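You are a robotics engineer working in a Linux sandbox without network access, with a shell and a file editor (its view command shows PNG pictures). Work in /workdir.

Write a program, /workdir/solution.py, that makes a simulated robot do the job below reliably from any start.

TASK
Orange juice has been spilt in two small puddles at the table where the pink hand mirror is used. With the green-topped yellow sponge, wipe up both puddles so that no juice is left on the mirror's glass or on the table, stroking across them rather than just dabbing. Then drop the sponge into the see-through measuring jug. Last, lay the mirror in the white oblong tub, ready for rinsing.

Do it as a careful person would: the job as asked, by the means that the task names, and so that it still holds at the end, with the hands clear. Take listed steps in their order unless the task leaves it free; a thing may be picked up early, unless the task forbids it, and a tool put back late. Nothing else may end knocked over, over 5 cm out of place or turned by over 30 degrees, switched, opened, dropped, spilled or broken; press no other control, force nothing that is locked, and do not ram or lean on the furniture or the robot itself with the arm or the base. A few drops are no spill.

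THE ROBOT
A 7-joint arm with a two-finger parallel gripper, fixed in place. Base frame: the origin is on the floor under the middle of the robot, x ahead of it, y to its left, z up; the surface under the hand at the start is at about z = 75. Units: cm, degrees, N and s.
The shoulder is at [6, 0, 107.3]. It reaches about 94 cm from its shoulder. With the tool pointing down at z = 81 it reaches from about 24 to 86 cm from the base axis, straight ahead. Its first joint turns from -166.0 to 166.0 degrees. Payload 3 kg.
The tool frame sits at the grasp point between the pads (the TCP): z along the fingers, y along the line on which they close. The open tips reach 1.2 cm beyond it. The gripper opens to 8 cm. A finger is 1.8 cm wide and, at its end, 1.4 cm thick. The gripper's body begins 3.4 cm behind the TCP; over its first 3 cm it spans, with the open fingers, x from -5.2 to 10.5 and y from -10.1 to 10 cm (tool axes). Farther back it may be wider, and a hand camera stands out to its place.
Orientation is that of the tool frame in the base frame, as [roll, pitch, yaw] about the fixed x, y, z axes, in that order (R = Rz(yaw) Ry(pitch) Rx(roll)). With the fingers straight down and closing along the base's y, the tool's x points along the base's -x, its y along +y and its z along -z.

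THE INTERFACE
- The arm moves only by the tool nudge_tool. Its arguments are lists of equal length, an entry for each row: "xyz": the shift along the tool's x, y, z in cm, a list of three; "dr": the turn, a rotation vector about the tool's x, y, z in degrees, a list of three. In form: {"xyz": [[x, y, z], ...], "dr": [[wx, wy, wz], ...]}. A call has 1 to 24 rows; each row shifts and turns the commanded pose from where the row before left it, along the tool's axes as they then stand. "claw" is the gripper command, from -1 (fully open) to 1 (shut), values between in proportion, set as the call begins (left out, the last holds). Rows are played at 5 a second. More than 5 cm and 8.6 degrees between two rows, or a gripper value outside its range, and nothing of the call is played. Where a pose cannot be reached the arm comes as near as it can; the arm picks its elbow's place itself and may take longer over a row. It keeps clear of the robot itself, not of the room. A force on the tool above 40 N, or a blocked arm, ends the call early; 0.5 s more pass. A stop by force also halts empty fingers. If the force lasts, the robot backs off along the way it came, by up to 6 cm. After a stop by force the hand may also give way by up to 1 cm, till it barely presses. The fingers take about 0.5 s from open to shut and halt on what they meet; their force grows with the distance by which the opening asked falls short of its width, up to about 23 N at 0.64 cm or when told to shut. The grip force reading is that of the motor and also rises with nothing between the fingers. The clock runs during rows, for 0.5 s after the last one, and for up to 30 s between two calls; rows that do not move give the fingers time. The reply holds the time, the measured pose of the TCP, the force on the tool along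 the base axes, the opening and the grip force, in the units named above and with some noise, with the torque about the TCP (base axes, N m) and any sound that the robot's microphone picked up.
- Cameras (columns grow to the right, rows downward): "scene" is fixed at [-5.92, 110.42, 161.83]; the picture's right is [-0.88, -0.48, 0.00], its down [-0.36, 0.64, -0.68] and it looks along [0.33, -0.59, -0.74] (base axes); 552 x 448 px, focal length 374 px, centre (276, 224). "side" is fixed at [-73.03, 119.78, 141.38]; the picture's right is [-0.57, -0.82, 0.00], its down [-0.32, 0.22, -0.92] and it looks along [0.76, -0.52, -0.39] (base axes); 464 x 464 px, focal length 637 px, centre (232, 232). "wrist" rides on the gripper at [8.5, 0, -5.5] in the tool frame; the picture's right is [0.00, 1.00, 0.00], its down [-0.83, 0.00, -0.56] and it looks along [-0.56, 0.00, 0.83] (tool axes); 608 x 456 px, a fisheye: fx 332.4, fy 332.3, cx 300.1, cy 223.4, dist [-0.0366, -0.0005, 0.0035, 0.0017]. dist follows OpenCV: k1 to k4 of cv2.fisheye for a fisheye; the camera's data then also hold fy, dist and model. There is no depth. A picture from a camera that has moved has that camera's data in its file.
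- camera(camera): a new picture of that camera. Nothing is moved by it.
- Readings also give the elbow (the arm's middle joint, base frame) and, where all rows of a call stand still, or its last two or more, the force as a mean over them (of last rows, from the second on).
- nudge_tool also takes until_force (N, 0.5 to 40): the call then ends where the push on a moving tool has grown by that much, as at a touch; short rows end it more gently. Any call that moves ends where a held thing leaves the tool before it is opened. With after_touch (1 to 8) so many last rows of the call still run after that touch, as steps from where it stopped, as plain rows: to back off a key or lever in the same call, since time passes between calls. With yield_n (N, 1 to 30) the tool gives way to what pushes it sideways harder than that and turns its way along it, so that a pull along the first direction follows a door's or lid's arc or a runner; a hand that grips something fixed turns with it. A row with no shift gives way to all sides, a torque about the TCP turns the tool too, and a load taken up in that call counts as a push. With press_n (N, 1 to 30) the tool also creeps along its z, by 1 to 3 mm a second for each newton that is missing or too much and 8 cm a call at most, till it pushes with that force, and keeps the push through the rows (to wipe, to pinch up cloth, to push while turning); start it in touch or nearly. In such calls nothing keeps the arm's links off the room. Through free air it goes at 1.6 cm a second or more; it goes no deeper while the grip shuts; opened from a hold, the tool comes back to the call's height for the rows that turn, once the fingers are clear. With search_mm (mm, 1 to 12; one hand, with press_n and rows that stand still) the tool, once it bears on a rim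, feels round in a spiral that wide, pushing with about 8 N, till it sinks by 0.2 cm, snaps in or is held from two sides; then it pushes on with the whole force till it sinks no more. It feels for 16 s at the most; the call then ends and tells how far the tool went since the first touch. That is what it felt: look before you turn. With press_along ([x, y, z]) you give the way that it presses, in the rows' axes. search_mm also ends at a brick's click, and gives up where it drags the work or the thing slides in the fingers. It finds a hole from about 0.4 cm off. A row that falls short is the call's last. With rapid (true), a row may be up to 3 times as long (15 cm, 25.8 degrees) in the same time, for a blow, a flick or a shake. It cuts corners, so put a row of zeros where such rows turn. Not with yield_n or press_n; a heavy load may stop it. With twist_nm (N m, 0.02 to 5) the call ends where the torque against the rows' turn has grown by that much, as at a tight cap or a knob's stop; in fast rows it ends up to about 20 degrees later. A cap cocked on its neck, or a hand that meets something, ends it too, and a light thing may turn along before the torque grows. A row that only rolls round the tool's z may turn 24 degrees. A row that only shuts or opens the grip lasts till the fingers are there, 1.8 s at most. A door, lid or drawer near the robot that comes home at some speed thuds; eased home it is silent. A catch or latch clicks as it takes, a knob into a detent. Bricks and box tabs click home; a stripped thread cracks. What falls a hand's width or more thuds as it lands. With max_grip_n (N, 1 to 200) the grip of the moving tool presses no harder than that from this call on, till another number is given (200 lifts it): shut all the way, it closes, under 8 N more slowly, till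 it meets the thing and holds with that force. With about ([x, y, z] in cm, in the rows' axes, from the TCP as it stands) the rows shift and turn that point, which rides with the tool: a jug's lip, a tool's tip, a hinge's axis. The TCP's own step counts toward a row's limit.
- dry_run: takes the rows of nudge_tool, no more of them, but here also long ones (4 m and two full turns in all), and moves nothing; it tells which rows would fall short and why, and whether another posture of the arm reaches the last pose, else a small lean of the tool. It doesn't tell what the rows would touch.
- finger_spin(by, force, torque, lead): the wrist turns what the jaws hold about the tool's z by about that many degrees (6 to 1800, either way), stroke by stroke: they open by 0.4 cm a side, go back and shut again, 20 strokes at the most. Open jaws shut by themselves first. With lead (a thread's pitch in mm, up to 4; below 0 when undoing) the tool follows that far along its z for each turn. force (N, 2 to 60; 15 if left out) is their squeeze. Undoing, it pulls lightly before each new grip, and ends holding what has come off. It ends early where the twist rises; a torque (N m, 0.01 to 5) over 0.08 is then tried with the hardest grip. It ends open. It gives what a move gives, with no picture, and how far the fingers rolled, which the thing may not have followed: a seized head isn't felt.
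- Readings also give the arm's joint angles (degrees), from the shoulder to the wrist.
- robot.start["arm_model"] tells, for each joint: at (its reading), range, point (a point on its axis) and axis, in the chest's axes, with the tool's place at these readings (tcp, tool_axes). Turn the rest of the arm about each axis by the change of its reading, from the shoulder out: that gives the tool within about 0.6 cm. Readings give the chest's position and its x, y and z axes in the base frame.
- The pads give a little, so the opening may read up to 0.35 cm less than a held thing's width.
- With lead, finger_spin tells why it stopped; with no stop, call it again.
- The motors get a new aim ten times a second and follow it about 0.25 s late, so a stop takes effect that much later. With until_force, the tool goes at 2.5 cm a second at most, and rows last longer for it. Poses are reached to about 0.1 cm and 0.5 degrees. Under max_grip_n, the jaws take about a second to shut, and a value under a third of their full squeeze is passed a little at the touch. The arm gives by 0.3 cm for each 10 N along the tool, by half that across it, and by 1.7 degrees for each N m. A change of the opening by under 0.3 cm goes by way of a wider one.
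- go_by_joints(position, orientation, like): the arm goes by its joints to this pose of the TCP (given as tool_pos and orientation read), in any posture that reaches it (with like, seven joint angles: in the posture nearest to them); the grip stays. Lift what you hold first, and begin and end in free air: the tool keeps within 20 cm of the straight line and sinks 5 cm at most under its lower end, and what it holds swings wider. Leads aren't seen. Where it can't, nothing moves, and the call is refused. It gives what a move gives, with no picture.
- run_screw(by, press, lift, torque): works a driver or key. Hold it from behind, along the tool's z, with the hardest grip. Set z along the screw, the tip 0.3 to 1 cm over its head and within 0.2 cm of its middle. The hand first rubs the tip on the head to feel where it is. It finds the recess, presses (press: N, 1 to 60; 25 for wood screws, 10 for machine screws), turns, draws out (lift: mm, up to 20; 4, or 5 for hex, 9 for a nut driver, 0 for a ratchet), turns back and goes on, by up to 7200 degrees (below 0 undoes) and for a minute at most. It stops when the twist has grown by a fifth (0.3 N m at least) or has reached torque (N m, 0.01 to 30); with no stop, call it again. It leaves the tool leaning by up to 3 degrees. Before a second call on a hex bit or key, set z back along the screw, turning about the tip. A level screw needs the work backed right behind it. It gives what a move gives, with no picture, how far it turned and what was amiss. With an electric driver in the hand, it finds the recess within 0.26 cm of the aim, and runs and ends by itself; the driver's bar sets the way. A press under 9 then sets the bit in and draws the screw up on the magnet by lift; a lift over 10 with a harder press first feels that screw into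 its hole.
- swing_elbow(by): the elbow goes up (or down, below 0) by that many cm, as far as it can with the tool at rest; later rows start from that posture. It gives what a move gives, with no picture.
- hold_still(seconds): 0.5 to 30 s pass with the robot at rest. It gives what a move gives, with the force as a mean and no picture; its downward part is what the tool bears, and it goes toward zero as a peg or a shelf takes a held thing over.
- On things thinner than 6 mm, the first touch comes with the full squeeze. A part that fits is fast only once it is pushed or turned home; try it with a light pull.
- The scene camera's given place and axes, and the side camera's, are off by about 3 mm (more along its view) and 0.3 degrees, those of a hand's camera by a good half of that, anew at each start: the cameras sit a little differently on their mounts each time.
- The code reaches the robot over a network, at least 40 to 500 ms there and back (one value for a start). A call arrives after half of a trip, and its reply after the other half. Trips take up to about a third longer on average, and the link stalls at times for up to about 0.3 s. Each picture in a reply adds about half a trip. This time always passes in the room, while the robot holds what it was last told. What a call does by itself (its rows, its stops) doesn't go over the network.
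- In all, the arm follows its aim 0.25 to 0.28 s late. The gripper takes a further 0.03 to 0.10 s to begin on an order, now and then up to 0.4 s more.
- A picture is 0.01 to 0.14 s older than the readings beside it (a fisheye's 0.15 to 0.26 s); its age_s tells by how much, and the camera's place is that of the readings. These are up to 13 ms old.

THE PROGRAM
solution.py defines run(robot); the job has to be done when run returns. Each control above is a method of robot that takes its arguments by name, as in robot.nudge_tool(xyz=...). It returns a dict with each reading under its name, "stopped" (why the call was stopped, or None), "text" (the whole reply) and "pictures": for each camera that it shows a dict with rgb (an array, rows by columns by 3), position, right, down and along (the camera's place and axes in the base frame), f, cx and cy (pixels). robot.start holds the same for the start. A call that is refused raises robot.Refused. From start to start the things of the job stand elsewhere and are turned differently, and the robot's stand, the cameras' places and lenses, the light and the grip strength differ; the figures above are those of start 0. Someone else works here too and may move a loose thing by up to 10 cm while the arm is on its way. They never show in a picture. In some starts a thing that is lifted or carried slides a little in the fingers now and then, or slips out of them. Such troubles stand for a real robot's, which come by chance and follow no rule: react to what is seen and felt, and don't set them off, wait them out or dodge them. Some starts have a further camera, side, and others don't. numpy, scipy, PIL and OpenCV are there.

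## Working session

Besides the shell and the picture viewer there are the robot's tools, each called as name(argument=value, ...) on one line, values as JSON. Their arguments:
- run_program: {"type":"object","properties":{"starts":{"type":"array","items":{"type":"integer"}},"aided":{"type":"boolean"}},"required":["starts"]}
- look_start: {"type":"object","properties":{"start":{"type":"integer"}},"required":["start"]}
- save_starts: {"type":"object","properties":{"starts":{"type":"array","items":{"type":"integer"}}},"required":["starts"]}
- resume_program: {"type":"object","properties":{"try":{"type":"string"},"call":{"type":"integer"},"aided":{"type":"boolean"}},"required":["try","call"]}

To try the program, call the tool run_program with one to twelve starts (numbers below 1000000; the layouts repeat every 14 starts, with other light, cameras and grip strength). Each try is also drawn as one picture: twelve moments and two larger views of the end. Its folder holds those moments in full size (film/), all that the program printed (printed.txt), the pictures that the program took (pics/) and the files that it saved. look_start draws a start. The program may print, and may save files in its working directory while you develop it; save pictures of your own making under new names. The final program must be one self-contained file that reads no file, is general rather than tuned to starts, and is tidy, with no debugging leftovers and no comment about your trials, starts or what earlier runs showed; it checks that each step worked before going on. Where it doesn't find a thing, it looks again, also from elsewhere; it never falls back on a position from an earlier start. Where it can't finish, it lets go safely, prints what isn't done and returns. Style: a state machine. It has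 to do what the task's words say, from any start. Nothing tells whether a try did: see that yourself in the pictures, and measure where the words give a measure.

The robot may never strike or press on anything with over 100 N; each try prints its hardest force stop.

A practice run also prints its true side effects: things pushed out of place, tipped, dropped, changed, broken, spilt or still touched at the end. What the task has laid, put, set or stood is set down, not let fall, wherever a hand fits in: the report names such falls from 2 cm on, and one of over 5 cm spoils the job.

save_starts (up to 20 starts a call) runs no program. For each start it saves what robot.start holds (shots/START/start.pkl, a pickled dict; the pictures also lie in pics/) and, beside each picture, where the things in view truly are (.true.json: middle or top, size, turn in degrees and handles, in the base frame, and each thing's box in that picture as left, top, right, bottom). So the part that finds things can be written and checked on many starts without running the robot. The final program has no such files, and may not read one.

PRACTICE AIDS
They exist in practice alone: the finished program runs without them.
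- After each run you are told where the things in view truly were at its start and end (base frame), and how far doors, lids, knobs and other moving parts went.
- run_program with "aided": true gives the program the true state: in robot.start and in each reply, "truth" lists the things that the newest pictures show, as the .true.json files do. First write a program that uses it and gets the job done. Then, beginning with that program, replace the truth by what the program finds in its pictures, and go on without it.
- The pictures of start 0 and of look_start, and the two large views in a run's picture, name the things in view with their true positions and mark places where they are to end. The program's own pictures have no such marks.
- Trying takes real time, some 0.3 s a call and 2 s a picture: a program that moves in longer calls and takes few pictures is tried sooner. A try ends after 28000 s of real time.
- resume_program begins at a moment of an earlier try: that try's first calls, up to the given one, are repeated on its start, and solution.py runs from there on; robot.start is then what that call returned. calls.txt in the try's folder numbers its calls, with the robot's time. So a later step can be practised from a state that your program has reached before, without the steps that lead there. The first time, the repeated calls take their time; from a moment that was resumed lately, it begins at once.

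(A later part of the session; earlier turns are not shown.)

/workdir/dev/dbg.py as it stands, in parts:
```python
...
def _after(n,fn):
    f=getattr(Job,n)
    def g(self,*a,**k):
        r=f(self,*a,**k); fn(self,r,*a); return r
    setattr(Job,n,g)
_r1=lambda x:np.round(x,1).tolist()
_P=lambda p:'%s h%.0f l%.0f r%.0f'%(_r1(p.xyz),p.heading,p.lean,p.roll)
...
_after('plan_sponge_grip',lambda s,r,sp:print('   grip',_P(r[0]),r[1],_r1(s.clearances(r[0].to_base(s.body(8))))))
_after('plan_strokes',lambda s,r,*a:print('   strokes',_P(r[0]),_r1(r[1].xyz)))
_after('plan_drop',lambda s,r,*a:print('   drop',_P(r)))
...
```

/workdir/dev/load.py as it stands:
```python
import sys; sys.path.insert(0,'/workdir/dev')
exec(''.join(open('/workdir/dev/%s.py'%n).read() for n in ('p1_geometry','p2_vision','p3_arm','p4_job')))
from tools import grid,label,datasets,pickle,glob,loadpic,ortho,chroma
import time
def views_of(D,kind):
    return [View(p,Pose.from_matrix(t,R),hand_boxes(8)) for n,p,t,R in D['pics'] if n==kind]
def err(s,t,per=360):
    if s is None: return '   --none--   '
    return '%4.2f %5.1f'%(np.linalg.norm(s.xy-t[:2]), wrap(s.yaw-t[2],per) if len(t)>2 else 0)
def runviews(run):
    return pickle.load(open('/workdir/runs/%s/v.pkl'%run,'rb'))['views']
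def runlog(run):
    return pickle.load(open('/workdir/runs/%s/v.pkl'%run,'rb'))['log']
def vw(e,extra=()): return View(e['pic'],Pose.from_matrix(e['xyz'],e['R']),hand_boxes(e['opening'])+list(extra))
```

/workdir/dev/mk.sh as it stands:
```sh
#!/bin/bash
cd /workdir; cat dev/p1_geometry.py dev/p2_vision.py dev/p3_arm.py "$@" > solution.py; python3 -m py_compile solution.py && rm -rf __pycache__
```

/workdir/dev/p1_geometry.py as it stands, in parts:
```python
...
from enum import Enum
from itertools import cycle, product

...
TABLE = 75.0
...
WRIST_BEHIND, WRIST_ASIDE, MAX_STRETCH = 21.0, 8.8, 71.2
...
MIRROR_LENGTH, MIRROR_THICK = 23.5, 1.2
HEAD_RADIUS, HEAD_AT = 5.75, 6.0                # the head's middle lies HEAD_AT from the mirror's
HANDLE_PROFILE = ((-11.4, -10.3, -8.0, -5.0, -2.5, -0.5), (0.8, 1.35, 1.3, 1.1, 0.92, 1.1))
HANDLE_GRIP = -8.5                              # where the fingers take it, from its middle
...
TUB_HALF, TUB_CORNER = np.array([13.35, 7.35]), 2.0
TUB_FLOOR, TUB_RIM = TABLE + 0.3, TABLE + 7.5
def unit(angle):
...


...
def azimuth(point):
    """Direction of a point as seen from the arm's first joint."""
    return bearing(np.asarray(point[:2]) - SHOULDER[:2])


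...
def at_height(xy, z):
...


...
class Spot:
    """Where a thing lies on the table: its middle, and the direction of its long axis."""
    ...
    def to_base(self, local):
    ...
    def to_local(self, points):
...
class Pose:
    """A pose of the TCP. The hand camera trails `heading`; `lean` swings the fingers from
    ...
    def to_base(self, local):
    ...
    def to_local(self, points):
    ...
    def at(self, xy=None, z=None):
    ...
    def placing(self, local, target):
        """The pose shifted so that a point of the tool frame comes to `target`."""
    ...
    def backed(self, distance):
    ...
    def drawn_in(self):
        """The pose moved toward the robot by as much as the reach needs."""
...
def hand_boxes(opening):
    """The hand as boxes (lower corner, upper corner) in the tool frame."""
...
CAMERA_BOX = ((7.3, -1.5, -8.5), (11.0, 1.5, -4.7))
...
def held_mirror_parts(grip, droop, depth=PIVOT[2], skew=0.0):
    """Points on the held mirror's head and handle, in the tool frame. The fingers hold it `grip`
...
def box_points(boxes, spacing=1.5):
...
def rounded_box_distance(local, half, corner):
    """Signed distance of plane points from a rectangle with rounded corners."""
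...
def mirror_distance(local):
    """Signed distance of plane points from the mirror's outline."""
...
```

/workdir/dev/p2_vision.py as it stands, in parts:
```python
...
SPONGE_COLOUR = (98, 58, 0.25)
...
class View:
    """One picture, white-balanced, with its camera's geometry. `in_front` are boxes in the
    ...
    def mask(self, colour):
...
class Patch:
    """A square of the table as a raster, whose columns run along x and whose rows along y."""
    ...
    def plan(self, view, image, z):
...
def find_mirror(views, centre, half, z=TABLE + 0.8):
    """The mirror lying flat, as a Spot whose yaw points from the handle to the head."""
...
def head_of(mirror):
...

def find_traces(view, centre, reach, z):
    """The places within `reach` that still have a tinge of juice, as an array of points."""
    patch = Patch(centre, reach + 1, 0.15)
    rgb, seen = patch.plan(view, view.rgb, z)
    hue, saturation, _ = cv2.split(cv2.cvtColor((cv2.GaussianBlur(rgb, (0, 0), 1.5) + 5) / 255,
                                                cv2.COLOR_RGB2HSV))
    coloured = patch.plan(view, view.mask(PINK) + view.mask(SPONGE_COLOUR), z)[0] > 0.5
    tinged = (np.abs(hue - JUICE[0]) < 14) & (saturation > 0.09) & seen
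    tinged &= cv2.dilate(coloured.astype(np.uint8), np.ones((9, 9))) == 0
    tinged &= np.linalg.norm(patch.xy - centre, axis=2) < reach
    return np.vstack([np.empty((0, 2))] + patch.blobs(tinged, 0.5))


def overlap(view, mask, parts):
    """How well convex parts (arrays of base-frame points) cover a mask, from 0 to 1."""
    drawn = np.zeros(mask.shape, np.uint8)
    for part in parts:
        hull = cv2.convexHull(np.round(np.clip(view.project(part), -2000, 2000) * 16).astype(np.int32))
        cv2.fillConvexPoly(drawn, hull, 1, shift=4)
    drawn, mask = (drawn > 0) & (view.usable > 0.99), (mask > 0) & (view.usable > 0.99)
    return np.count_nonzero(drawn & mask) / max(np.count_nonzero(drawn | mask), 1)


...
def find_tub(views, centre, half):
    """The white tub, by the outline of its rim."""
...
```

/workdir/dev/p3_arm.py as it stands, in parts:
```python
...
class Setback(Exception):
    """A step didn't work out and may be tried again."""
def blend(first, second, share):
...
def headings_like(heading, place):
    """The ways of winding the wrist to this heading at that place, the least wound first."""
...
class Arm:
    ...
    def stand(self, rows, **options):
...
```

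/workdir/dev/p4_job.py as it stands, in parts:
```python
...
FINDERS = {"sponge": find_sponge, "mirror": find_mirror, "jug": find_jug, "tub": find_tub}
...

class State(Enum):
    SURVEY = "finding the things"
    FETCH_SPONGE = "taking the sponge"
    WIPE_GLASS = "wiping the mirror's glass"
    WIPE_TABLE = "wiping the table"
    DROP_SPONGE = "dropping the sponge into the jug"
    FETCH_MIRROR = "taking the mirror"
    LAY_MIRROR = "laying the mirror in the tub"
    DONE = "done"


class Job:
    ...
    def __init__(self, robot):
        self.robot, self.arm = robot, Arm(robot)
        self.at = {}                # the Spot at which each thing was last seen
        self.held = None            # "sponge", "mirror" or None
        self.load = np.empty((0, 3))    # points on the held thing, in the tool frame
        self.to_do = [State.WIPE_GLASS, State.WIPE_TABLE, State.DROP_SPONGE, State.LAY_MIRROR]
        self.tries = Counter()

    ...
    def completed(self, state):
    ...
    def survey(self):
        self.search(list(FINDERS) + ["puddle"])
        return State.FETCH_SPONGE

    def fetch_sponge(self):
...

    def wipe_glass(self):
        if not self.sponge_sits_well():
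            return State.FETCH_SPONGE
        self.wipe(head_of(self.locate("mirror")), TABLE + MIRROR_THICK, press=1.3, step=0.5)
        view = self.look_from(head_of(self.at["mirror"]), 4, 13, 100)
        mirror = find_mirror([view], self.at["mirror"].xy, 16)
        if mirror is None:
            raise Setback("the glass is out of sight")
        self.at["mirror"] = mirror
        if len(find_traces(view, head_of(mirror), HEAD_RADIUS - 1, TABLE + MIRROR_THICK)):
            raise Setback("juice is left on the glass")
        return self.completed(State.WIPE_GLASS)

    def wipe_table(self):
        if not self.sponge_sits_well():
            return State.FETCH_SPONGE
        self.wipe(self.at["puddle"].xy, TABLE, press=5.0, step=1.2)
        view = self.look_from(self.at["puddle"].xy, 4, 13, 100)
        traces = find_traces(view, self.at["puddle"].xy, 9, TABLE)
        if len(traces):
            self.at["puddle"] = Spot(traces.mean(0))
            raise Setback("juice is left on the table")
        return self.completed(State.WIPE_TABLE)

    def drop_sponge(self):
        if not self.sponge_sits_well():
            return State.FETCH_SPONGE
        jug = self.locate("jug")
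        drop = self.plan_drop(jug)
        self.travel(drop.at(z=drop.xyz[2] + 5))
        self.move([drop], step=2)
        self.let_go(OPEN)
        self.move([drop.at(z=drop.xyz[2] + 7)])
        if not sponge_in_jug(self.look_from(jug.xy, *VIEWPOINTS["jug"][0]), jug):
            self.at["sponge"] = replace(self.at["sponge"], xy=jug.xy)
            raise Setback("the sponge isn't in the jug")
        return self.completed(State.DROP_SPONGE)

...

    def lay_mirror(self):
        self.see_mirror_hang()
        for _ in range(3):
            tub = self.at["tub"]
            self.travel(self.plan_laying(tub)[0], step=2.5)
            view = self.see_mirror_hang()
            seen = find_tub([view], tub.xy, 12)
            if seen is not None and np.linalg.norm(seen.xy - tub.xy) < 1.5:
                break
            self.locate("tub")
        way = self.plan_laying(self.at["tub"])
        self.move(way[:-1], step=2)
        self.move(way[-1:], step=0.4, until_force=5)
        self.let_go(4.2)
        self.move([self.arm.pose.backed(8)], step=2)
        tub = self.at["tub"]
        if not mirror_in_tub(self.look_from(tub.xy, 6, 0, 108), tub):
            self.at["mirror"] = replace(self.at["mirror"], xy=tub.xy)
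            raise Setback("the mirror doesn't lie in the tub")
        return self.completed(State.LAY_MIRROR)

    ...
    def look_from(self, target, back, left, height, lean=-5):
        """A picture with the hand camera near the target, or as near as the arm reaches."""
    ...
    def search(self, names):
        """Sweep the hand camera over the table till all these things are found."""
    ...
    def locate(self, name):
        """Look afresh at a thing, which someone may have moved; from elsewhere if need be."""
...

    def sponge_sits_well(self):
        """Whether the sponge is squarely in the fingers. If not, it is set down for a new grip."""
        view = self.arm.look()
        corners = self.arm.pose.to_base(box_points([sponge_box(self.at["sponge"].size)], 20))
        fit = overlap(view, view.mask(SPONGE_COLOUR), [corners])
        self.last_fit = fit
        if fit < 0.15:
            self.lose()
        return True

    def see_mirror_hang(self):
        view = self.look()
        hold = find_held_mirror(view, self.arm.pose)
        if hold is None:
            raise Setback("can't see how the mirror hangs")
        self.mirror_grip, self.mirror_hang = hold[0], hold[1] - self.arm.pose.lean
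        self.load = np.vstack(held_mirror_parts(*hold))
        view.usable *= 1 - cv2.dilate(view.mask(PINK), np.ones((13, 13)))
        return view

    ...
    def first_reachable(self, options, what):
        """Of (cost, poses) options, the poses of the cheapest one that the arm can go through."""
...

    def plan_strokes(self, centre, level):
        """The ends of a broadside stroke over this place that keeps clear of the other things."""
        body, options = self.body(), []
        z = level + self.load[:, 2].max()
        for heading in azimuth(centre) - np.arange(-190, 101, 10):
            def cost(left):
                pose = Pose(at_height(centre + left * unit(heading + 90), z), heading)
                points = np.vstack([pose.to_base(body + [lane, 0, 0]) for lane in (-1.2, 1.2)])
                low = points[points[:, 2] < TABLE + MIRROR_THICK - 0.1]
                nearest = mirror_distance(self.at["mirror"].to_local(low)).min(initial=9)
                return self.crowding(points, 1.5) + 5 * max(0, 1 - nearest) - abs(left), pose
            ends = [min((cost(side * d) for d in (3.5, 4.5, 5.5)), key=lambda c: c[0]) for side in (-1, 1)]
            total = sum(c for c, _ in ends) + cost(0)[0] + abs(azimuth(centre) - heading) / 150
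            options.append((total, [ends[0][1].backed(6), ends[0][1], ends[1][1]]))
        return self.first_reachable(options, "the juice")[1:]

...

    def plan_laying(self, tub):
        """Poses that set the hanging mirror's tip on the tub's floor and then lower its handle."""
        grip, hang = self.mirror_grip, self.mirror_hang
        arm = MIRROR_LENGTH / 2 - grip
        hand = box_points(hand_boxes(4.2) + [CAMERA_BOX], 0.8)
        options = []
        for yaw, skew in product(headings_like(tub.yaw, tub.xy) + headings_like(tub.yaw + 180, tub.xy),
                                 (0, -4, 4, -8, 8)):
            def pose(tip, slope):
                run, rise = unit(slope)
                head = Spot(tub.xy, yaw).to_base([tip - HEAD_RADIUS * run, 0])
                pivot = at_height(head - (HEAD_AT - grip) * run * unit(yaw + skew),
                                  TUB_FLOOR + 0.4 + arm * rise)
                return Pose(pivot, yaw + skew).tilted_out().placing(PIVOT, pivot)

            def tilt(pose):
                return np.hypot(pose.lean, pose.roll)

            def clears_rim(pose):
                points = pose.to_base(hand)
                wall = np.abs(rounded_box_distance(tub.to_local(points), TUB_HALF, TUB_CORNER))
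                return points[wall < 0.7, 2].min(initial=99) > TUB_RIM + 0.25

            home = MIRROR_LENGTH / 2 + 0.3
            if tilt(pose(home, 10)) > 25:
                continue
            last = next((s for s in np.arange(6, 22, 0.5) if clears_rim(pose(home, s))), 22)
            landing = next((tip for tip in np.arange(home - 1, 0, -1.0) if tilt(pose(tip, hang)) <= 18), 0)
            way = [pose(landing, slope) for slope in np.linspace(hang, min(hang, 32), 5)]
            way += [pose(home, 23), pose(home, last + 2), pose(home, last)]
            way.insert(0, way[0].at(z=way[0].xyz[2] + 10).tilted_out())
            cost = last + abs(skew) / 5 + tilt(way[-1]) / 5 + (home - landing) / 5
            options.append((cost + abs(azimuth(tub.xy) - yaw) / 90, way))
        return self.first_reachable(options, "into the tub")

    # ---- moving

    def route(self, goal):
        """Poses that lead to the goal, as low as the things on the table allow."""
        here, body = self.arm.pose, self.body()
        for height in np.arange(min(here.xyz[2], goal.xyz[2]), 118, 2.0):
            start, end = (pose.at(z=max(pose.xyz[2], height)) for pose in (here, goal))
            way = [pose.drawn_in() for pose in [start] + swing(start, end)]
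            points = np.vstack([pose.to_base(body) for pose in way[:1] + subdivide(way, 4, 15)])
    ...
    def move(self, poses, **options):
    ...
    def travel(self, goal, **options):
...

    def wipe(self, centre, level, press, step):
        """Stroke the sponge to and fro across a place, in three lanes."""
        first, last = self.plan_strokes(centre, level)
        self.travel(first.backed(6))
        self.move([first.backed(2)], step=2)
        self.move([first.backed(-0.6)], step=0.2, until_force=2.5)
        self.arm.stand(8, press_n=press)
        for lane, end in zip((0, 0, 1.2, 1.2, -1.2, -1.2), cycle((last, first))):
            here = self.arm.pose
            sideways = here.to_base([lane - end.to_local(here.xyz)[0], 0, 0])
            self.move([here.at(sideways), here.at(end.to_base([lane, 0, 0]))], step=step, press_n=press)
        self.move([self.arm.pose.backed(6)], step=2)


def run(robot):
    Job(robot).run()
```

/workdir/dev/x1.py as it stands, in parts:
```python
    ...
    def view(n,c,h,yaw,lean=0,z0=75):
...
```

View /workdir/tmp/a.png

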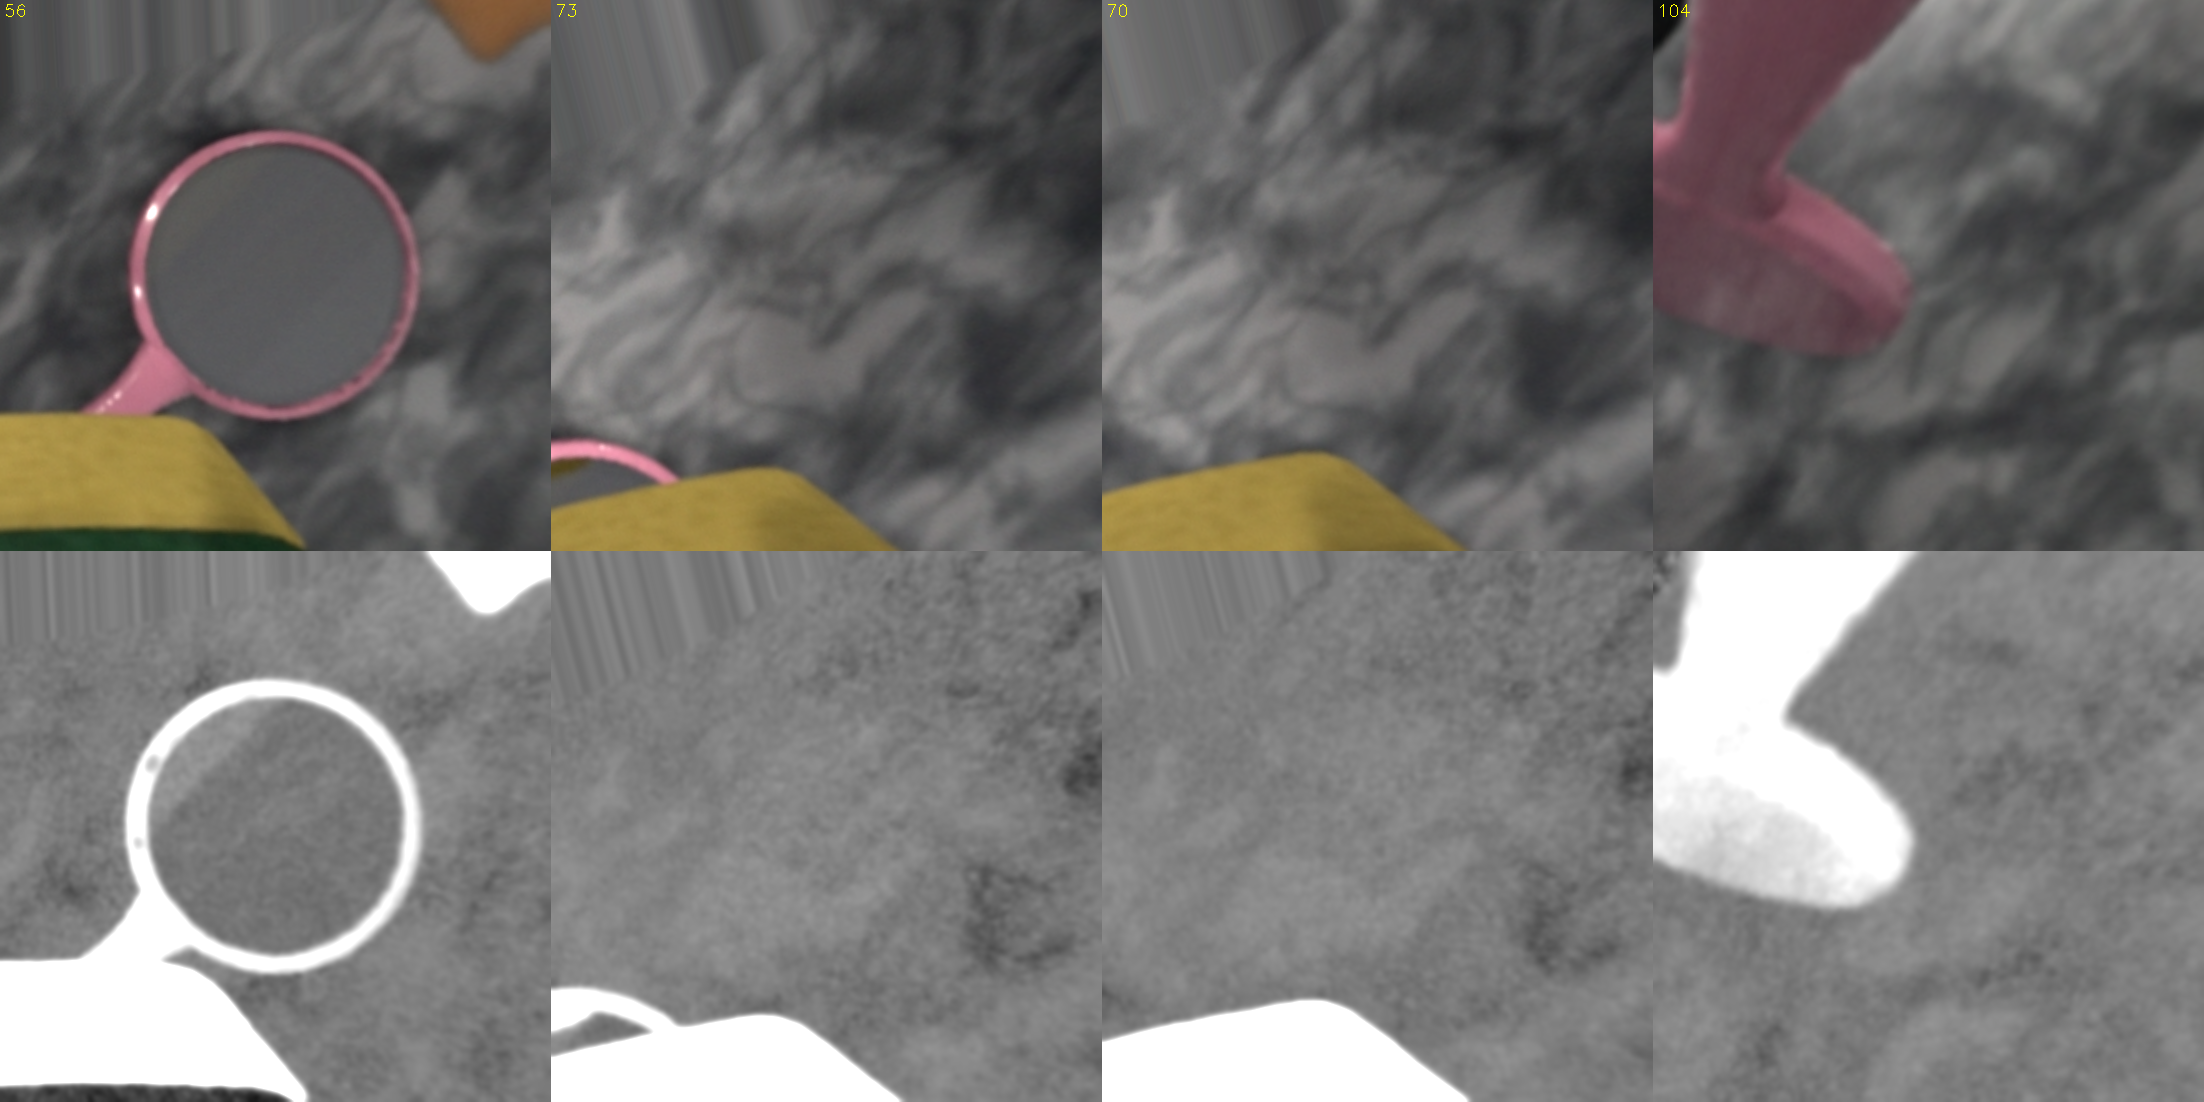

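```bash
cd /workdir && python3 - <<'E'
s=open('dev/p2_vision.py').read()
a=s.index('def find_traces'); b=s.index('def overlap')
s=s[:a]+'''def find_traces(view, centre, reach, z):
    """The places within `reach` that show drops or a film of juice, as an array of points."""
    patch = Patch(centre, reach + 1, 0.08)
    rgb, seen = patch.plan(view, view.rgb, z)
    sponge = cv2.morphologyEx(patch.plan(view, view.mask(SPONGE_COLOUR), z)[0], cv2.MORPH_OPEN,
                              np.ones((5, 5)))
    seen &= cv2.dilate(sponge, np.ones((25, 25))) < 0.5
    seen &= np.linalg.norm(patch.xy - centre, axis=2) < reach
    tinged = np.zeros_like(seen)
    for blur, least in ((1.2, 0.08), (5, 0.042)):
        red, green, blue = cv2.split(cv2.GaussianBlur(rgb, (0, 0), blur))
        tinged |= (green - blue > least * (green + 15)) & (red - green > 0.6 * (green - blue))
        find_traces.peaks.append(((green - blue) / (green + 15))[seen & (red - green > 0.6 * (green - blue))].max(initial=0))
    return patch.xy[tinged & seen]


find_traces.peaks = []


'''+s[b:]
open('dev/p2_vision.py','w').write(s)
E
python3 - <<'E'
exec(open('/workdir/dev/load.py').read())
def t(n,v,c,r,z):
    find_traces.peaks.clear(); P=find_traces(v,np.array(c),r,z); print(n,len(P),np.round(find_traces.peaks,3),P.mean(0).round(1) if len(P) else '')
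for e in runviews('011_start0'):
    if e['n']==56: t('clean glass',vw(e),(8.7,57.7),6,76.2)
    if e['n']==73: t('clean table',vw(e),(18.7,45.6),9,75)
for e in runviews('012_start0'):
    if e['n']==70: t('clean table',vw(e),(18.7,45.6),9,75)
    if e['n'] in(92,97): t('drops',vw(e),np.array([-7.4,65])+6*unit(-67),6,76.2)
    if e['n'] in(53,): t('reflection',vw(e),np.array([-7.4,65])+6*unit(-67),6,76.2)
for n,p in pickle.load(open('/workdir/runs/007_start0/x.pkl','rb'))[:5]: t(n,View(p),(9,57.5),5.7,76.2)
E
```

```text
clean glass 0 [0.028 0.02 ] 
clean table 0 [0.016 0.008] 
reflection 0 [0.023 0.02 ] 
clean table 0 [0.015 0.006] 
drops 168 [0.215 0.063] [-3.2 63.8]
drops 229 [0.172 0.066] [-3.2 63.3]
0 3873 [0.326 0.306] [ 9.  57.5]
1 0 [0.048 0.036] 
2 0 [0.025 0.015] 
3 0 [0.023 0.013] 
4 0 [0.021 0.013] 
```

```bash
cd /workdir && python3 - <<'E'
s=open('dev/p2_vision.py').read()
s=s.replace("((1.2, 0.08), (5, 0.042))","((1.2, 0.07), (5, 0.036))")
open('dev/p2_vision.py','w').write(s)

s=open('dev/p4_job.py').read()
def sub(a,b,new):
    global s
    i=s.index(a); j=s.index(b,i); s=s[:i]+new+s[j:]
sub("    def wipe_glass","    def drop_sponge",'''    def wipe_glass(self):
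        """The mirror is light and slides, so the strokes are gentle and run outward, and the
        mirror is looked at again after each pair of them."""
        for count, lane in enumerate(2 * (0, 0.8, -0.8)):
            if not self.sponge_sits_well():
                return State.FETCH_SPONGE
            view, head = self.look_at_glass()
            traces = find_traces(view, head, GLASS_RADIUS, TABLE + MIRROR_THICK)
            if count >= 3 and not len(traces):
                self.note_drops(view, head)
                return self.completed(State.WIPE_GLASS)
            ends = self.plan_strokes(head, TABLE + MIRROR_THICK, 4.5)
            ends = [end.at(end.to_base([lane, 0, 0])) for end in ends]
            for start, end in (ends, ends[::-1]):
                self.stroke([blend(start, end, 0.15), end], press=1.1, step=0.45)
        raise Setback("juice is left on the glass")

    def wipe_table(self):
        if not self.sponge_sits_well():
            return State.FETCH_SPONGE
        wet = self.wet[0]
        first, last = self.plan_strokes(wet, TABLE, 5.5)
        self.stroke([end.at(end.to_base([lane, 0, 0]))
                     for lane in (0, 1.2, -1.2) for end in (first, last, first)], press=4, step=1.2)
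        view = self.look_from(wet, *FROM_ASIDE)
        self.wet.pop(0)
        self.note_drops(view, wet)
        return State.WIPE_TABLE if self.wet else self.completed(State.WIPE_TABLE)

''')
sub("    def lay_mirror","        way = self.plan_laying(self.at",'''    def lay_mirror(self):
        self.see_mirror_hang()
        for _ in range(3):
            tub = self.at["tub"]
            last = self.plan_laying(tub)[-1]
            self.travel(Pose(at_height(last.xyz, TUB_RIM + 23), last.heading, -5).drawn_in(), step=2.5)
            seen = find_tub([self.see_mirror_hang()], tub.xy, 12)
            if seen is not None and np.linalg.norm(seen.xy - tub.xy) < 1.5:
                break
            if np.linalg.norm(self.locate("tub").xy - tub.xy) < 1.5:
                break
        self.travel(self.plan_laying(self.at["tub"])[0], step=2.5)
        self.see_mirror_hang()
''')
s=s.replace('''        self.search(list(FINDERS) + ["puddle"])
''','''        self.search(list(FINDERS) + ["puddle"])
        self.wet = [self.at["puddle"].xy]
''')
s=s.replace('''        self.held = None            #''','''        self.wet = []               # places on the table that are still to be wiped
        self.held = None            #''')
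s=s.replace('''

class State(Enum)''','''FROM_ASIDE = (4, 13, 100, -5)       # from here the glass doesn't mirror the held sponge


class State(Enum)''')
s=s.replace('''    def sponge_sits_well(self):''','''    def look_at_glass(self):
        """A picture that shows all of the mirror's glass, and the middle of the glass."""
        for _ in range(3):
            head = head_of(self.at["mirror"])
            view = self.look_from(head, *FROM_ASIDE)
            self.at["mirror"] = find_mirror([view], head, 18) or self.locate("mirror")
            if np.linalg.norm(head_of(self.at["mirror"]) - head) < 2:
                return view, head_of(self.at["mirror"])
        raise Setback("the mirror doesn't stay put")

    def note_drops(self, view, centre):
        """Add what juice shows on the table round this place to the places to be wiped."""
        traces = find_traces(view, centre, 10, TABLE)
        traces = traces[mirror_distance(self.at["mirror"].to_local(traces)) > 1]
        for trace in traces:
            if all(np.linalg.norm(trace - place) > 4.5 for place in self.wet):
                self.wet.append(traces[np.linalg.norm(traces - trace, axis=1) < 4.5].mean(0))

    def sponge_sits_well(self):''')
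s=s.replace('''        self.mirror_grip, self.mirror_hang = hold[0], hold[1] - self.arm.pose.lean
''','''        self.mirror_hold = hold
''')
s=s.replace("def plan_strokes(self, centre, level):","def plan_strokes(self, centre, level, reach):").replace("for d in (3.5, 4.5, 5.5))","for d in (reach - 2, reach - 1, reach))")
sub("    def plan_laying","    # ---- moving",'''    def plan_laying(self, tub):
        """Poses that set the hanging mirror's tip on the tub's floor and then lower its handle.
        Where the far end is beyond reach, the tip lands short of it and slides on."""
        grip, droop = self.mirror_hold
        hand = box_points(hand_boxes(4.2) + [CAMERA_BOX], 0.8)
        home = MIRROR_LENGTH / 2 + 0.3

        def resting(yaw, skew, tip, slope=None, lift=0):
            """The pose at which the head's tip is at that place along the tub's middle line."""
            outward = unit(azimuth(Spot(tub.xy, yaw).to_base([grip, 0])) - yaw - skew)
            for tilt in range(0, 40):
                pose = Pose(None, yaw + skew, *(tilt * outward))
                angle = droop if slope is None else slope + pose.lean
                head = held_mirror_parts(grip, angle)[0]
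                middle = Spot(tub.xy, yaw).to_base([tip - HEAD_RADIUS * unit(angle - pose.lean)[0], 0])
                pose = pose.placing(head.mean(0), at_height(middle, 0))
                pose = pose.at(z=pose.xyz[2] - pose.to_base(head)[:, 2].min() + TUB_FLOOR + lift)
                if pose.stretch <= MAX_STRETCH:
                    break
            return pose

        def tilt_of(pose):
            return np.hypot(pose.lean, pose.roll)

        def clears_rim(pose):
            points = pose.to_base(hand)
            wall = np.abs(rounded_box_distance(tub.to_local(points), TUB_HALF, TUB_CORNER))
            return points[wall < 0.7, 2].min(initial=99) > TUB_RIM + 0.25

        options = []
        for yaw, skew in product(headings_like(tub.yaw, tub.xy) + headings_like(tub.yaw + 180, tub.xy),
                                 (0, -4, 4, -8, 8)):
            if tilt_of(resting(yaw, skew, home, 10)) > 25:
                continue
            last = next((s for s in np.arange(6, 21, 0.5) if clears_rim(resting(yaw, skew, home, s))), 21)
            tip = next((t for t in np.arange(home - 1.5, 0, -1.5)
                        if tilt_of(resting(yaw, skew, t, lift=10)) <= 16), 0)
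            above = resting(yaw, skew, tip, lift=10)
            way = [above, above.at(z=above.xyz[2] - 10)]
            way += [resting(yaw, skew, tip, s) for s in np.linspace(droop - above.lean, 32, 5)[1:]]
            way += [resting(yaw, skew, home, s) for s in (23, last + 2, last)]
            cost = (last + (abs(skew) + tilt_of(way[-1]) + home - tip) / 5
                    + abs(azimuth(tub.xy) - yaw) / 90)
            options.append((cost, way))
        return self.first_reachable(options, "into the tub")

''')
sub("    def wipe(self","\n\ndef run",'''    def stroke(self, poses, press, step):
        """Touch the sponge down at the first pose and wipe through the others with that force."""
        self.travel(poses[0].backed(3), floor=TABLE)
        self.move([poses[0].backed(1.2)], step=2)
        self.move([poses[0].backed(-0.6)], step=0.2, until_force=2.5)
        self.arm.stand(6, press_n=press)
        for pose in poses[1:]:
            self.move([self.arm.pose.at(pose.xyz)], step=step, press_n=press)
        self.move([self.arm.pose.backed(3)], step=2)
''')
s=s.replace("self.travel(poses[0].backed(3), floor=TABLE)","self.travel(poses[0].backed(3))")
s=s.replace("[ends[0][1].backed(6), ends[0][1], ends[1][1]]","[ends[0][1].backed(3), ends[0][1], ends[1][1]]")
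open('dev/p4_job.py','w').write(s)
s=open('dev/p1_geometry.py').read()
s=s.replace("HANDLE_PROFILE =","GLASS_RADIUS = 5.3\nHANDLE_PROFILE =",1).replace("from itertools import cycle, product","from itertools import product")
open('dev/p1_geometry.py','w').write(s)
s=open('dev/dbg.py').read()
s=s.replace("def run(robot):","""_ft=find_traces
def find_traces(*a):
    find_traces.peaks=[]; r=_ft(*a); print('   traces',a[2],len(r),np.round(find_traces.peaks,3),_r1(a[1])); return r
def run(robot):""")
s=s.replace("_after('plan_strokes',lambda s,r,*a:print('   strokes',_P(r[0]),_r1(r[1].xyz)))","_after('plan_strokes',lambda s,r,*a:a[1]<76 and print('   strokes',_P(r[0]),_r1(r[1].xyz)))")
open('dev/dbg.py','w').write(s)
E
dev/mk.sh dev/p4_job.py dev/dbg.py
```

```text
(no output)
```

run_program(starts=[0,2,6], aided=true)

```text
start 0: the program ran to its end; ended at 262 s after 166 calls; force stops 0; side effects: none; picture: runs/013_start0/film.png
truly, at the start (base frame, cm): sponge middle [26.4, 56.1, 76.6]; measuring jug middle [47.3, 61.1, 82.2], turned -111.0 degrees; hand mirror middle [5.0, 61.5, 75.6], turned -45.0 degrees; soaking tub top [25.3, 85.4, 75.3], turned 129.0 degrees
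truly, at the end (base frame, cm): sponge middle [47.8, 62.6, 80.1]; measuring jug middle [47.3, 61.1, 82.2], turned -111.0 degrees; hand mirror middle [25.2, 85.0, 76.0], turned 124.0 degrees; soaking tub top [25.3, 85.4, 75.3], turned 129.0 degrees; soaking tub middle [25.3, 85.4, 78.7], turned 129.0 degrees; lilac hairbrush middle [6.8, 93.0, 76.4], turned 48.0 degrees; plastic cup middle [7.4, 106.4, 80.0], turned -45.0 degrees; centre table drawer middle [14.9, 56.6, 61.8], slid to 0.0 (shut 0.0, open 34.4)
truly, parts that move: centre table drawer slides from 0 (shut) to 344 (open) mm: 0 at the start, 0 to 0 on the way, 0 at the end; top right table drawer slides from 0 (shut) to 344 (open) mm: 0 at the start, 0 to 0 on the way, 0 at the end; middle right table drawer slides from 0 (shut) to 344 (open) mm: 0 at the start, 0 to 0 on the way, 0 at the end
>> survey t=0 call 0
   found {'sponge': ([26.5, 56.1], 14), 'mirror': ([5.1, 61.5], 315), 'jug': ([47.9, 62.1], 0), 'tub': ([25.8, 85.7], 129), 'puddle': ([18.6, 45.7], 0)}
>> fetch_sponge t=21 call 19
   located sponge [26.4, 56.1] 14
   grip [26.4, 56.1, 77.2] h194 l0 r0 True [4.9, 1.3]
   grip [26.3, 56.2, 77.2] h194 l0 r0 True [4.9, 1.4]
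>> wipe_glass t=49 call 31
   sits 0.92 4.41 6.2
   traces 5.3 3839 [0.309 0.299] [9.4, 57.0]
   sits 0.94 4.41 5.6
   traces 5.3 0 [0.027 0.007] [9.4, 57.0]
   sits 0.94 4.46 5.9
   traces 5.3 0 [0.024 0.014] [9.4, 57.0]
   sits 0.94 4.46 6.1
   traces 5.3 0 [0.023 0.005] [9.4, 57.0]
   traces 10 0 [0.023 0.011] [9.4, 57.0]
>> wipe_table t=142 call 90
   sits 0.93 4.46 6.0
   strokes [23.9, 47.1, 77.2] h105 l0 r0 [13.3, 44.3, 77.2]
   traces 10 0 [0.018 0.008] [18.6, 45.7]
>> drop_sponge t=174 call 109
   sits 0.94 4.44 6.3
   located jug [47.9, 62.3] 0
   drop [48.3, 62.0, 94.7] h-34 l-75 r0
   call 118 None ['heard: thud'] [48.39, 62.15, 94.74] 7.99 0.0
>> fetch_mirror t=196 call 122
   located tub [25.4, 85.7] 128
   located mirror [4.9, 61.5] 315
>> lay_mirror t=224 call 141
   hang [-8.3, 67.2, 1.0, -0.9] 0.94 lean -0 66
   lay [23.7, 82.2, 92.8] h124 l10 r-13 -> [29.0, 78.8, 80.2] h124 l5 r-6
   hang [-8.6, 66.8, 0.7, 0.9] 0.73 lean -5 71
   located tub [25.4, 85.7] 130
   lay [23.7, 82.0, 93.0] h126 l10 r-13 -> [29.4, 78.7, 80.1] h126 l4 r-6
   hang [-8.5, 68.7, 0.7, 0.6] 0.73 lean 10 61
   lay [24.3, 81.6, 93.4] h126 l9 r-12 -> [29.2, 78.8, 80.3] h126 l5 r-6
The job is done.
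   jug [np.float64(27.54), np.float64(0.0)] tub Spot(xy=array([25.20359361, 85.29034947]), yaw=np.float64(122.65571089576267), size=())

start 2: the program ran to its end; ended at 450 s after 353 calls; force stops 0; side effects: hand mirror on the floor; sponge is still touched; picture: runs/013_start2/film.png
truly, at the start (base frame, cm): sponge middle [57.4, 13.8, 76.6]; measuring jug middle [41.8, -18.2, 82.2], turned 6.0 degrees; hand mirror middle [42.0, 35.0, 75.6], turned -90.0 degrees; soaking tub top [77.4, 20.1, 75.3], turned 42.0 degrees
truly, at the end (base frame, cm): sponge middle [29.3, 31.0, 108.8]; measuring jug middle [41.8, -18.2, 82.2], turned 6.0 degrees; hand mirror middle [0.2, 60.2, 0.6], turned -21.0 degrees; soaking tub top [77.4, 20.1, 75.3], turned 42.0 degrees
truly, parts that move: centre table drawer slides from 0 (shut) to 344 (open) mm: 0 at the start, 0 to 0 on the way, 0 at the end; top right table drawer slides from 0 (shut) to 344 (open) mm: 0 at the start, 0 to 0 on the way, 0 at the end; top left table drawer slides from 0 (shut) to 344 (open) mm: 0 at the start, 0 to 0 on the way, 0 at the end
ing left the tool; the commanded pose is now the measured one [] [55.84, 11.49, 85.05] 4.4 3.4
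>> wipe_glass t=48 call 32
   sits 0.51 4.4 3.8
   traces 5.3 3681 [0.304 0.298] [42.0, 28.7]
   sits 0.55 4.38 3.4
   traces 5.3 3110 [0.377 0.165] [40.8, 30.2]
   sits 0.53 4.39 3.7
   traces 5.3 3453 [0.412 0.217] [38.7, 33.2]
   sits 0.54 4.38 3.6
   traces 5.3 2514 [0.41  0.207] [37.0, 34.9]
   sits 0.55 4.39 3.7
   traces 5.3 2062 [0.404 0.181] [35.8, 36.1]
   sits 0.53 4.41 3.7
   traces 5.3 2335 [0.402 0.199] [33.5, 38.8]
Setback in wiping the mirror's glass: juice is left on the glass
>> wipe_glass t=220 call 150
   sits 0.53 4.39 2.8
   traces 5.3 1572 [0.347 0.15 ] [30.6, 41.3]
   sits 0.53 4.37 3.6
   traces 5.3 1519 [0.339 0.146] [27.7, 43.9]
   call 186 None ['heard: thud'] [23.2, 44.97, 82.75] 4.37 3.1
   call 187 None ['heard: thud'] [24.56, 44.7, 81.5] 4.37 3.1
   sits 0.53 4.37 3.5
   call 271 None ["out of reach, approached as far as the arm can: row 3 (row 3: the arm would meet the robot's body; short by 1.1 cm and 2.0 degrees)"] [-11.59, 32.17, 111.37] 4.37 3.2
Setback in wiping the mirror's glass: the arm fell short
>> wipe_glass t=364 call 271
   sits 0.48 4.37 3.5
   call 344 None ["out of reach, approached as far as the arm can: row 2 (row 2: the arm would meet the robot's body; short by 1.8 cm and 3.0 degrees)"] [27.76, 29.03, 111.5] 4.39 3.6
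Setback in wiping the mirror's glass: the arm fell short
>> wipe_glass t=443 call 344
   sits 0.49 4.39 3.7
   call 347 None ["out of reach, approached as far as the arm can: row 1 (row 1: the arm would meet the robot's body; short by 3.6 cm and 2.0 degrees)"] [27.82, 29.11, 111.38] 4.39 3.2
Setback in wiping the mirror's glass: the arm fell short
>> wipe_glass t=445 call 347
   sits 0.49 4.39 3.6
   call 350 None ["out of reach, approached as far as the arm can: row 1 (row 1: the arm would meet the robot's body; short by 3.9 cm and 2.0 degrees)"] [27.81, 29.12, 111.38] 4.39 4.1
Setback in wiping the mirror's glass: the arm fell short
>> wipe_glass t=448 call 350
   sits 0.49 4.39 3.7
   call 353 None ["out of reach, approached as far as the arm can: row 1 (row 1: the arm would meet the robot's body; short by 3.9 cm and 2.0 degrees)"] [27.81, 29.12, 111.37] 4.39 3.1
Setback in wiping the mirror's glass: the arm fell short
Giving up on wiping the mirror's glass. Not done: wiping the mirror's glass, wiping the table, dropping the sponge into the jug, laying the mirror in the tub.
   jug None tub None

start 6: the program ran to its end; ended at 325 s after 223 calls; force stops 0; side effects: hand mirror was dropped, not set down; hand mirror was let fall 6 cm into its place; picture: runs/013_start6/film.png
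truly, at the start (base frame, cm): sponge middle [55.5, 21.7, 76.6]; measuring jug middle [34.9, -11.0, 82.2], turned -16.0 degrees; hand mirror middle [40.7, 36.2, 75.6], turned 94.0 degrees; soaking tub top [86.3, 32.5, 75.3], turned 66.0 degrees; flat hair tangle middle [76.7, -9.5, 78.2]; mint hairbrush middle [72.6, -9.8, 76.4], turned 6.0 degrees
truly, at the end (base frame, cm): sponge middle [33.2, -10.4, 80.1]; measuring jug middle [34.9, -11.0, 82.2], turned -16.0 degrees; hand mirror middle [79.9, 26.8, 80.4], turned 40.0 degrees; soaking tub top [86.1, 32.2, 75.3], turned 66.0 degrees; soaking tub middle [86.1, 32.2, 78.7], turned 66.0 degrees; round hair tangle middle [80.6, -8.8, 78.2]; flat hair tangle middle [76.7, -9.5, 78.2]; mint hairbrush middle [72.6, -9.8, 76.4], turned 6.0 degrees; lilac hairbrush middle [65.6, 56.0, 76.4], turned 3.0 degrees; plastic cup middle [75.5, 65.0, 80.0], turned -90.0 degrees; long hair tangle middle [77.4, -21.7, 78.2]
truly, parts that move: centre table drawer slides from 0 (shut) to 344 (open) mm: 0 at the start, 0 to 0 on the way, 0 at the end; top right table drawer slides from 0 (shut) to 344 (open) mm: 0 at the start, 0 to 0 on the way, 0 at the end; top left table drawer slides from 0 (shut) to 344 (open) mm: 0 at the start, 0 to 0 on the way, 0 at the end
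 grip [55.5, 21.4, 77.2] h105 l0 r0 True [9.3, 19.6]
   call 30 stopped in row 3: the held thing left the tool; the commanded pose is now the measured one [] [55.58, 21.5, 77.18] 4.5 5.7
>> wipe_glass t=48 call 31
   sits 0.89 4.4 5.9
   traces 5.3 3414 [0.305 0.297] [40.3, 41.9]
   sits 0.91 4.4 5.9
   traces 5.3 0 [0.023 0.   ] [40.3, 41.9]
   sits 0.91 4.41 5.7
   traces 5.3 0 [0.023 0.   ] [40.3, 41.9]
   sits 0.90 4.41 5.6
   traces 5.3 0 [0.024 0.   ] [40.3, 41.9]
   traces 10 0 [0.025 0.008] [40.3, 41.9]
>> wipe_table t=141 call 90
   sits 0.88 4.41 6.2
   strokes [43.7, 10.1, 77.2] h43 l0 r0 [36.3, 18.2, 77.2]
   traces 10 0 [0.011 0.003] [40.0, 14.2]
>> drop_sponge t=175 call 109
   sits 0.85 4.42 6.0
   located jug [33.3, -10.6] 0
   drop [33.1, -11.1, 94.7] h-111 l-75 r0
   call 118 None ['heard: thud'] [33.03, -11.14, 94.69] 7.97 0.0
>> fetch_mirror t=198 call 122
   located tub [86.5, 32.5] 67
   located mirror [40.5, 36.1] 94
>> lay_mirror t=224 call 140
   hang [-9.2, 86.1, 1.3, 0.5] 0.94 lean 0 82
   lay [82.4, 31.8, 96.0] h63 l11 r-11 -> [82.1, 25.1, 79.7] h63 l1 r-1
   hang [-9.6, 90.0, 1.4, 0.0] 0.91 lean -5 92
   located tub [86.0, 32.1] 66
   lay [82.5, 32.6, 96.7] h66 l10 r-12 -> [82.3, 23.8, 79.6] h66 l1 r-1
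   hang [-9.6, 90.0, 1.3, 0.1] 0.86 lean 10 76
   lay [82.5, 32.6, 96.7] h66 l10 r-12 -> [82.3, 23.8, 79.6] h66 l1 r-1
   call 158 stopped in row 8: the held thing left the tool; the commanded pose is now the measured one [] [82.66, 32.31, 96.83] 0.0 20.9
Setback in laying the mirror in the tub: the mirror isn't in the fingers
>> fetch_mirror t=252 call 158
   located tub [86.2, 32.3] 66
   located mirror [81.3, 26.1] 42
Setback in taking the mirror: the mirror is no longer in sight
>> fetch_mirror t=266 call 171
   located tub [86.2, 32.0] 67
   located mirror [81.0, 27.1] 38
Setback in taking the mirror: the mirror is no longer in sight
>> fetch_mirror t=281 call 184
   located tub [86.1, 32.2] 66
   located mirror [81.1, 26.9] 39
Setback in taking the mirror: the mirror is no longer in sight
>> fetch_mirror t=296 call 197
   located tub [86.1, 32.1] 67
   located mirror [81.0, 26.9] 39
Setback in taking the mirror: the mirror is no longer in sight
>> fetch_mirror t=311 call 210
   located tub [86.1, 32.0] 67
   located mirror [81.1, 26.9] 39
Setback in taking the mirror: the mirror is no longer in sight
Giving up on taking the mirror. Not done: laying the mirror in the tub.
   jug [np.float64(27.81), np.float64(0.0)] tub None
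```

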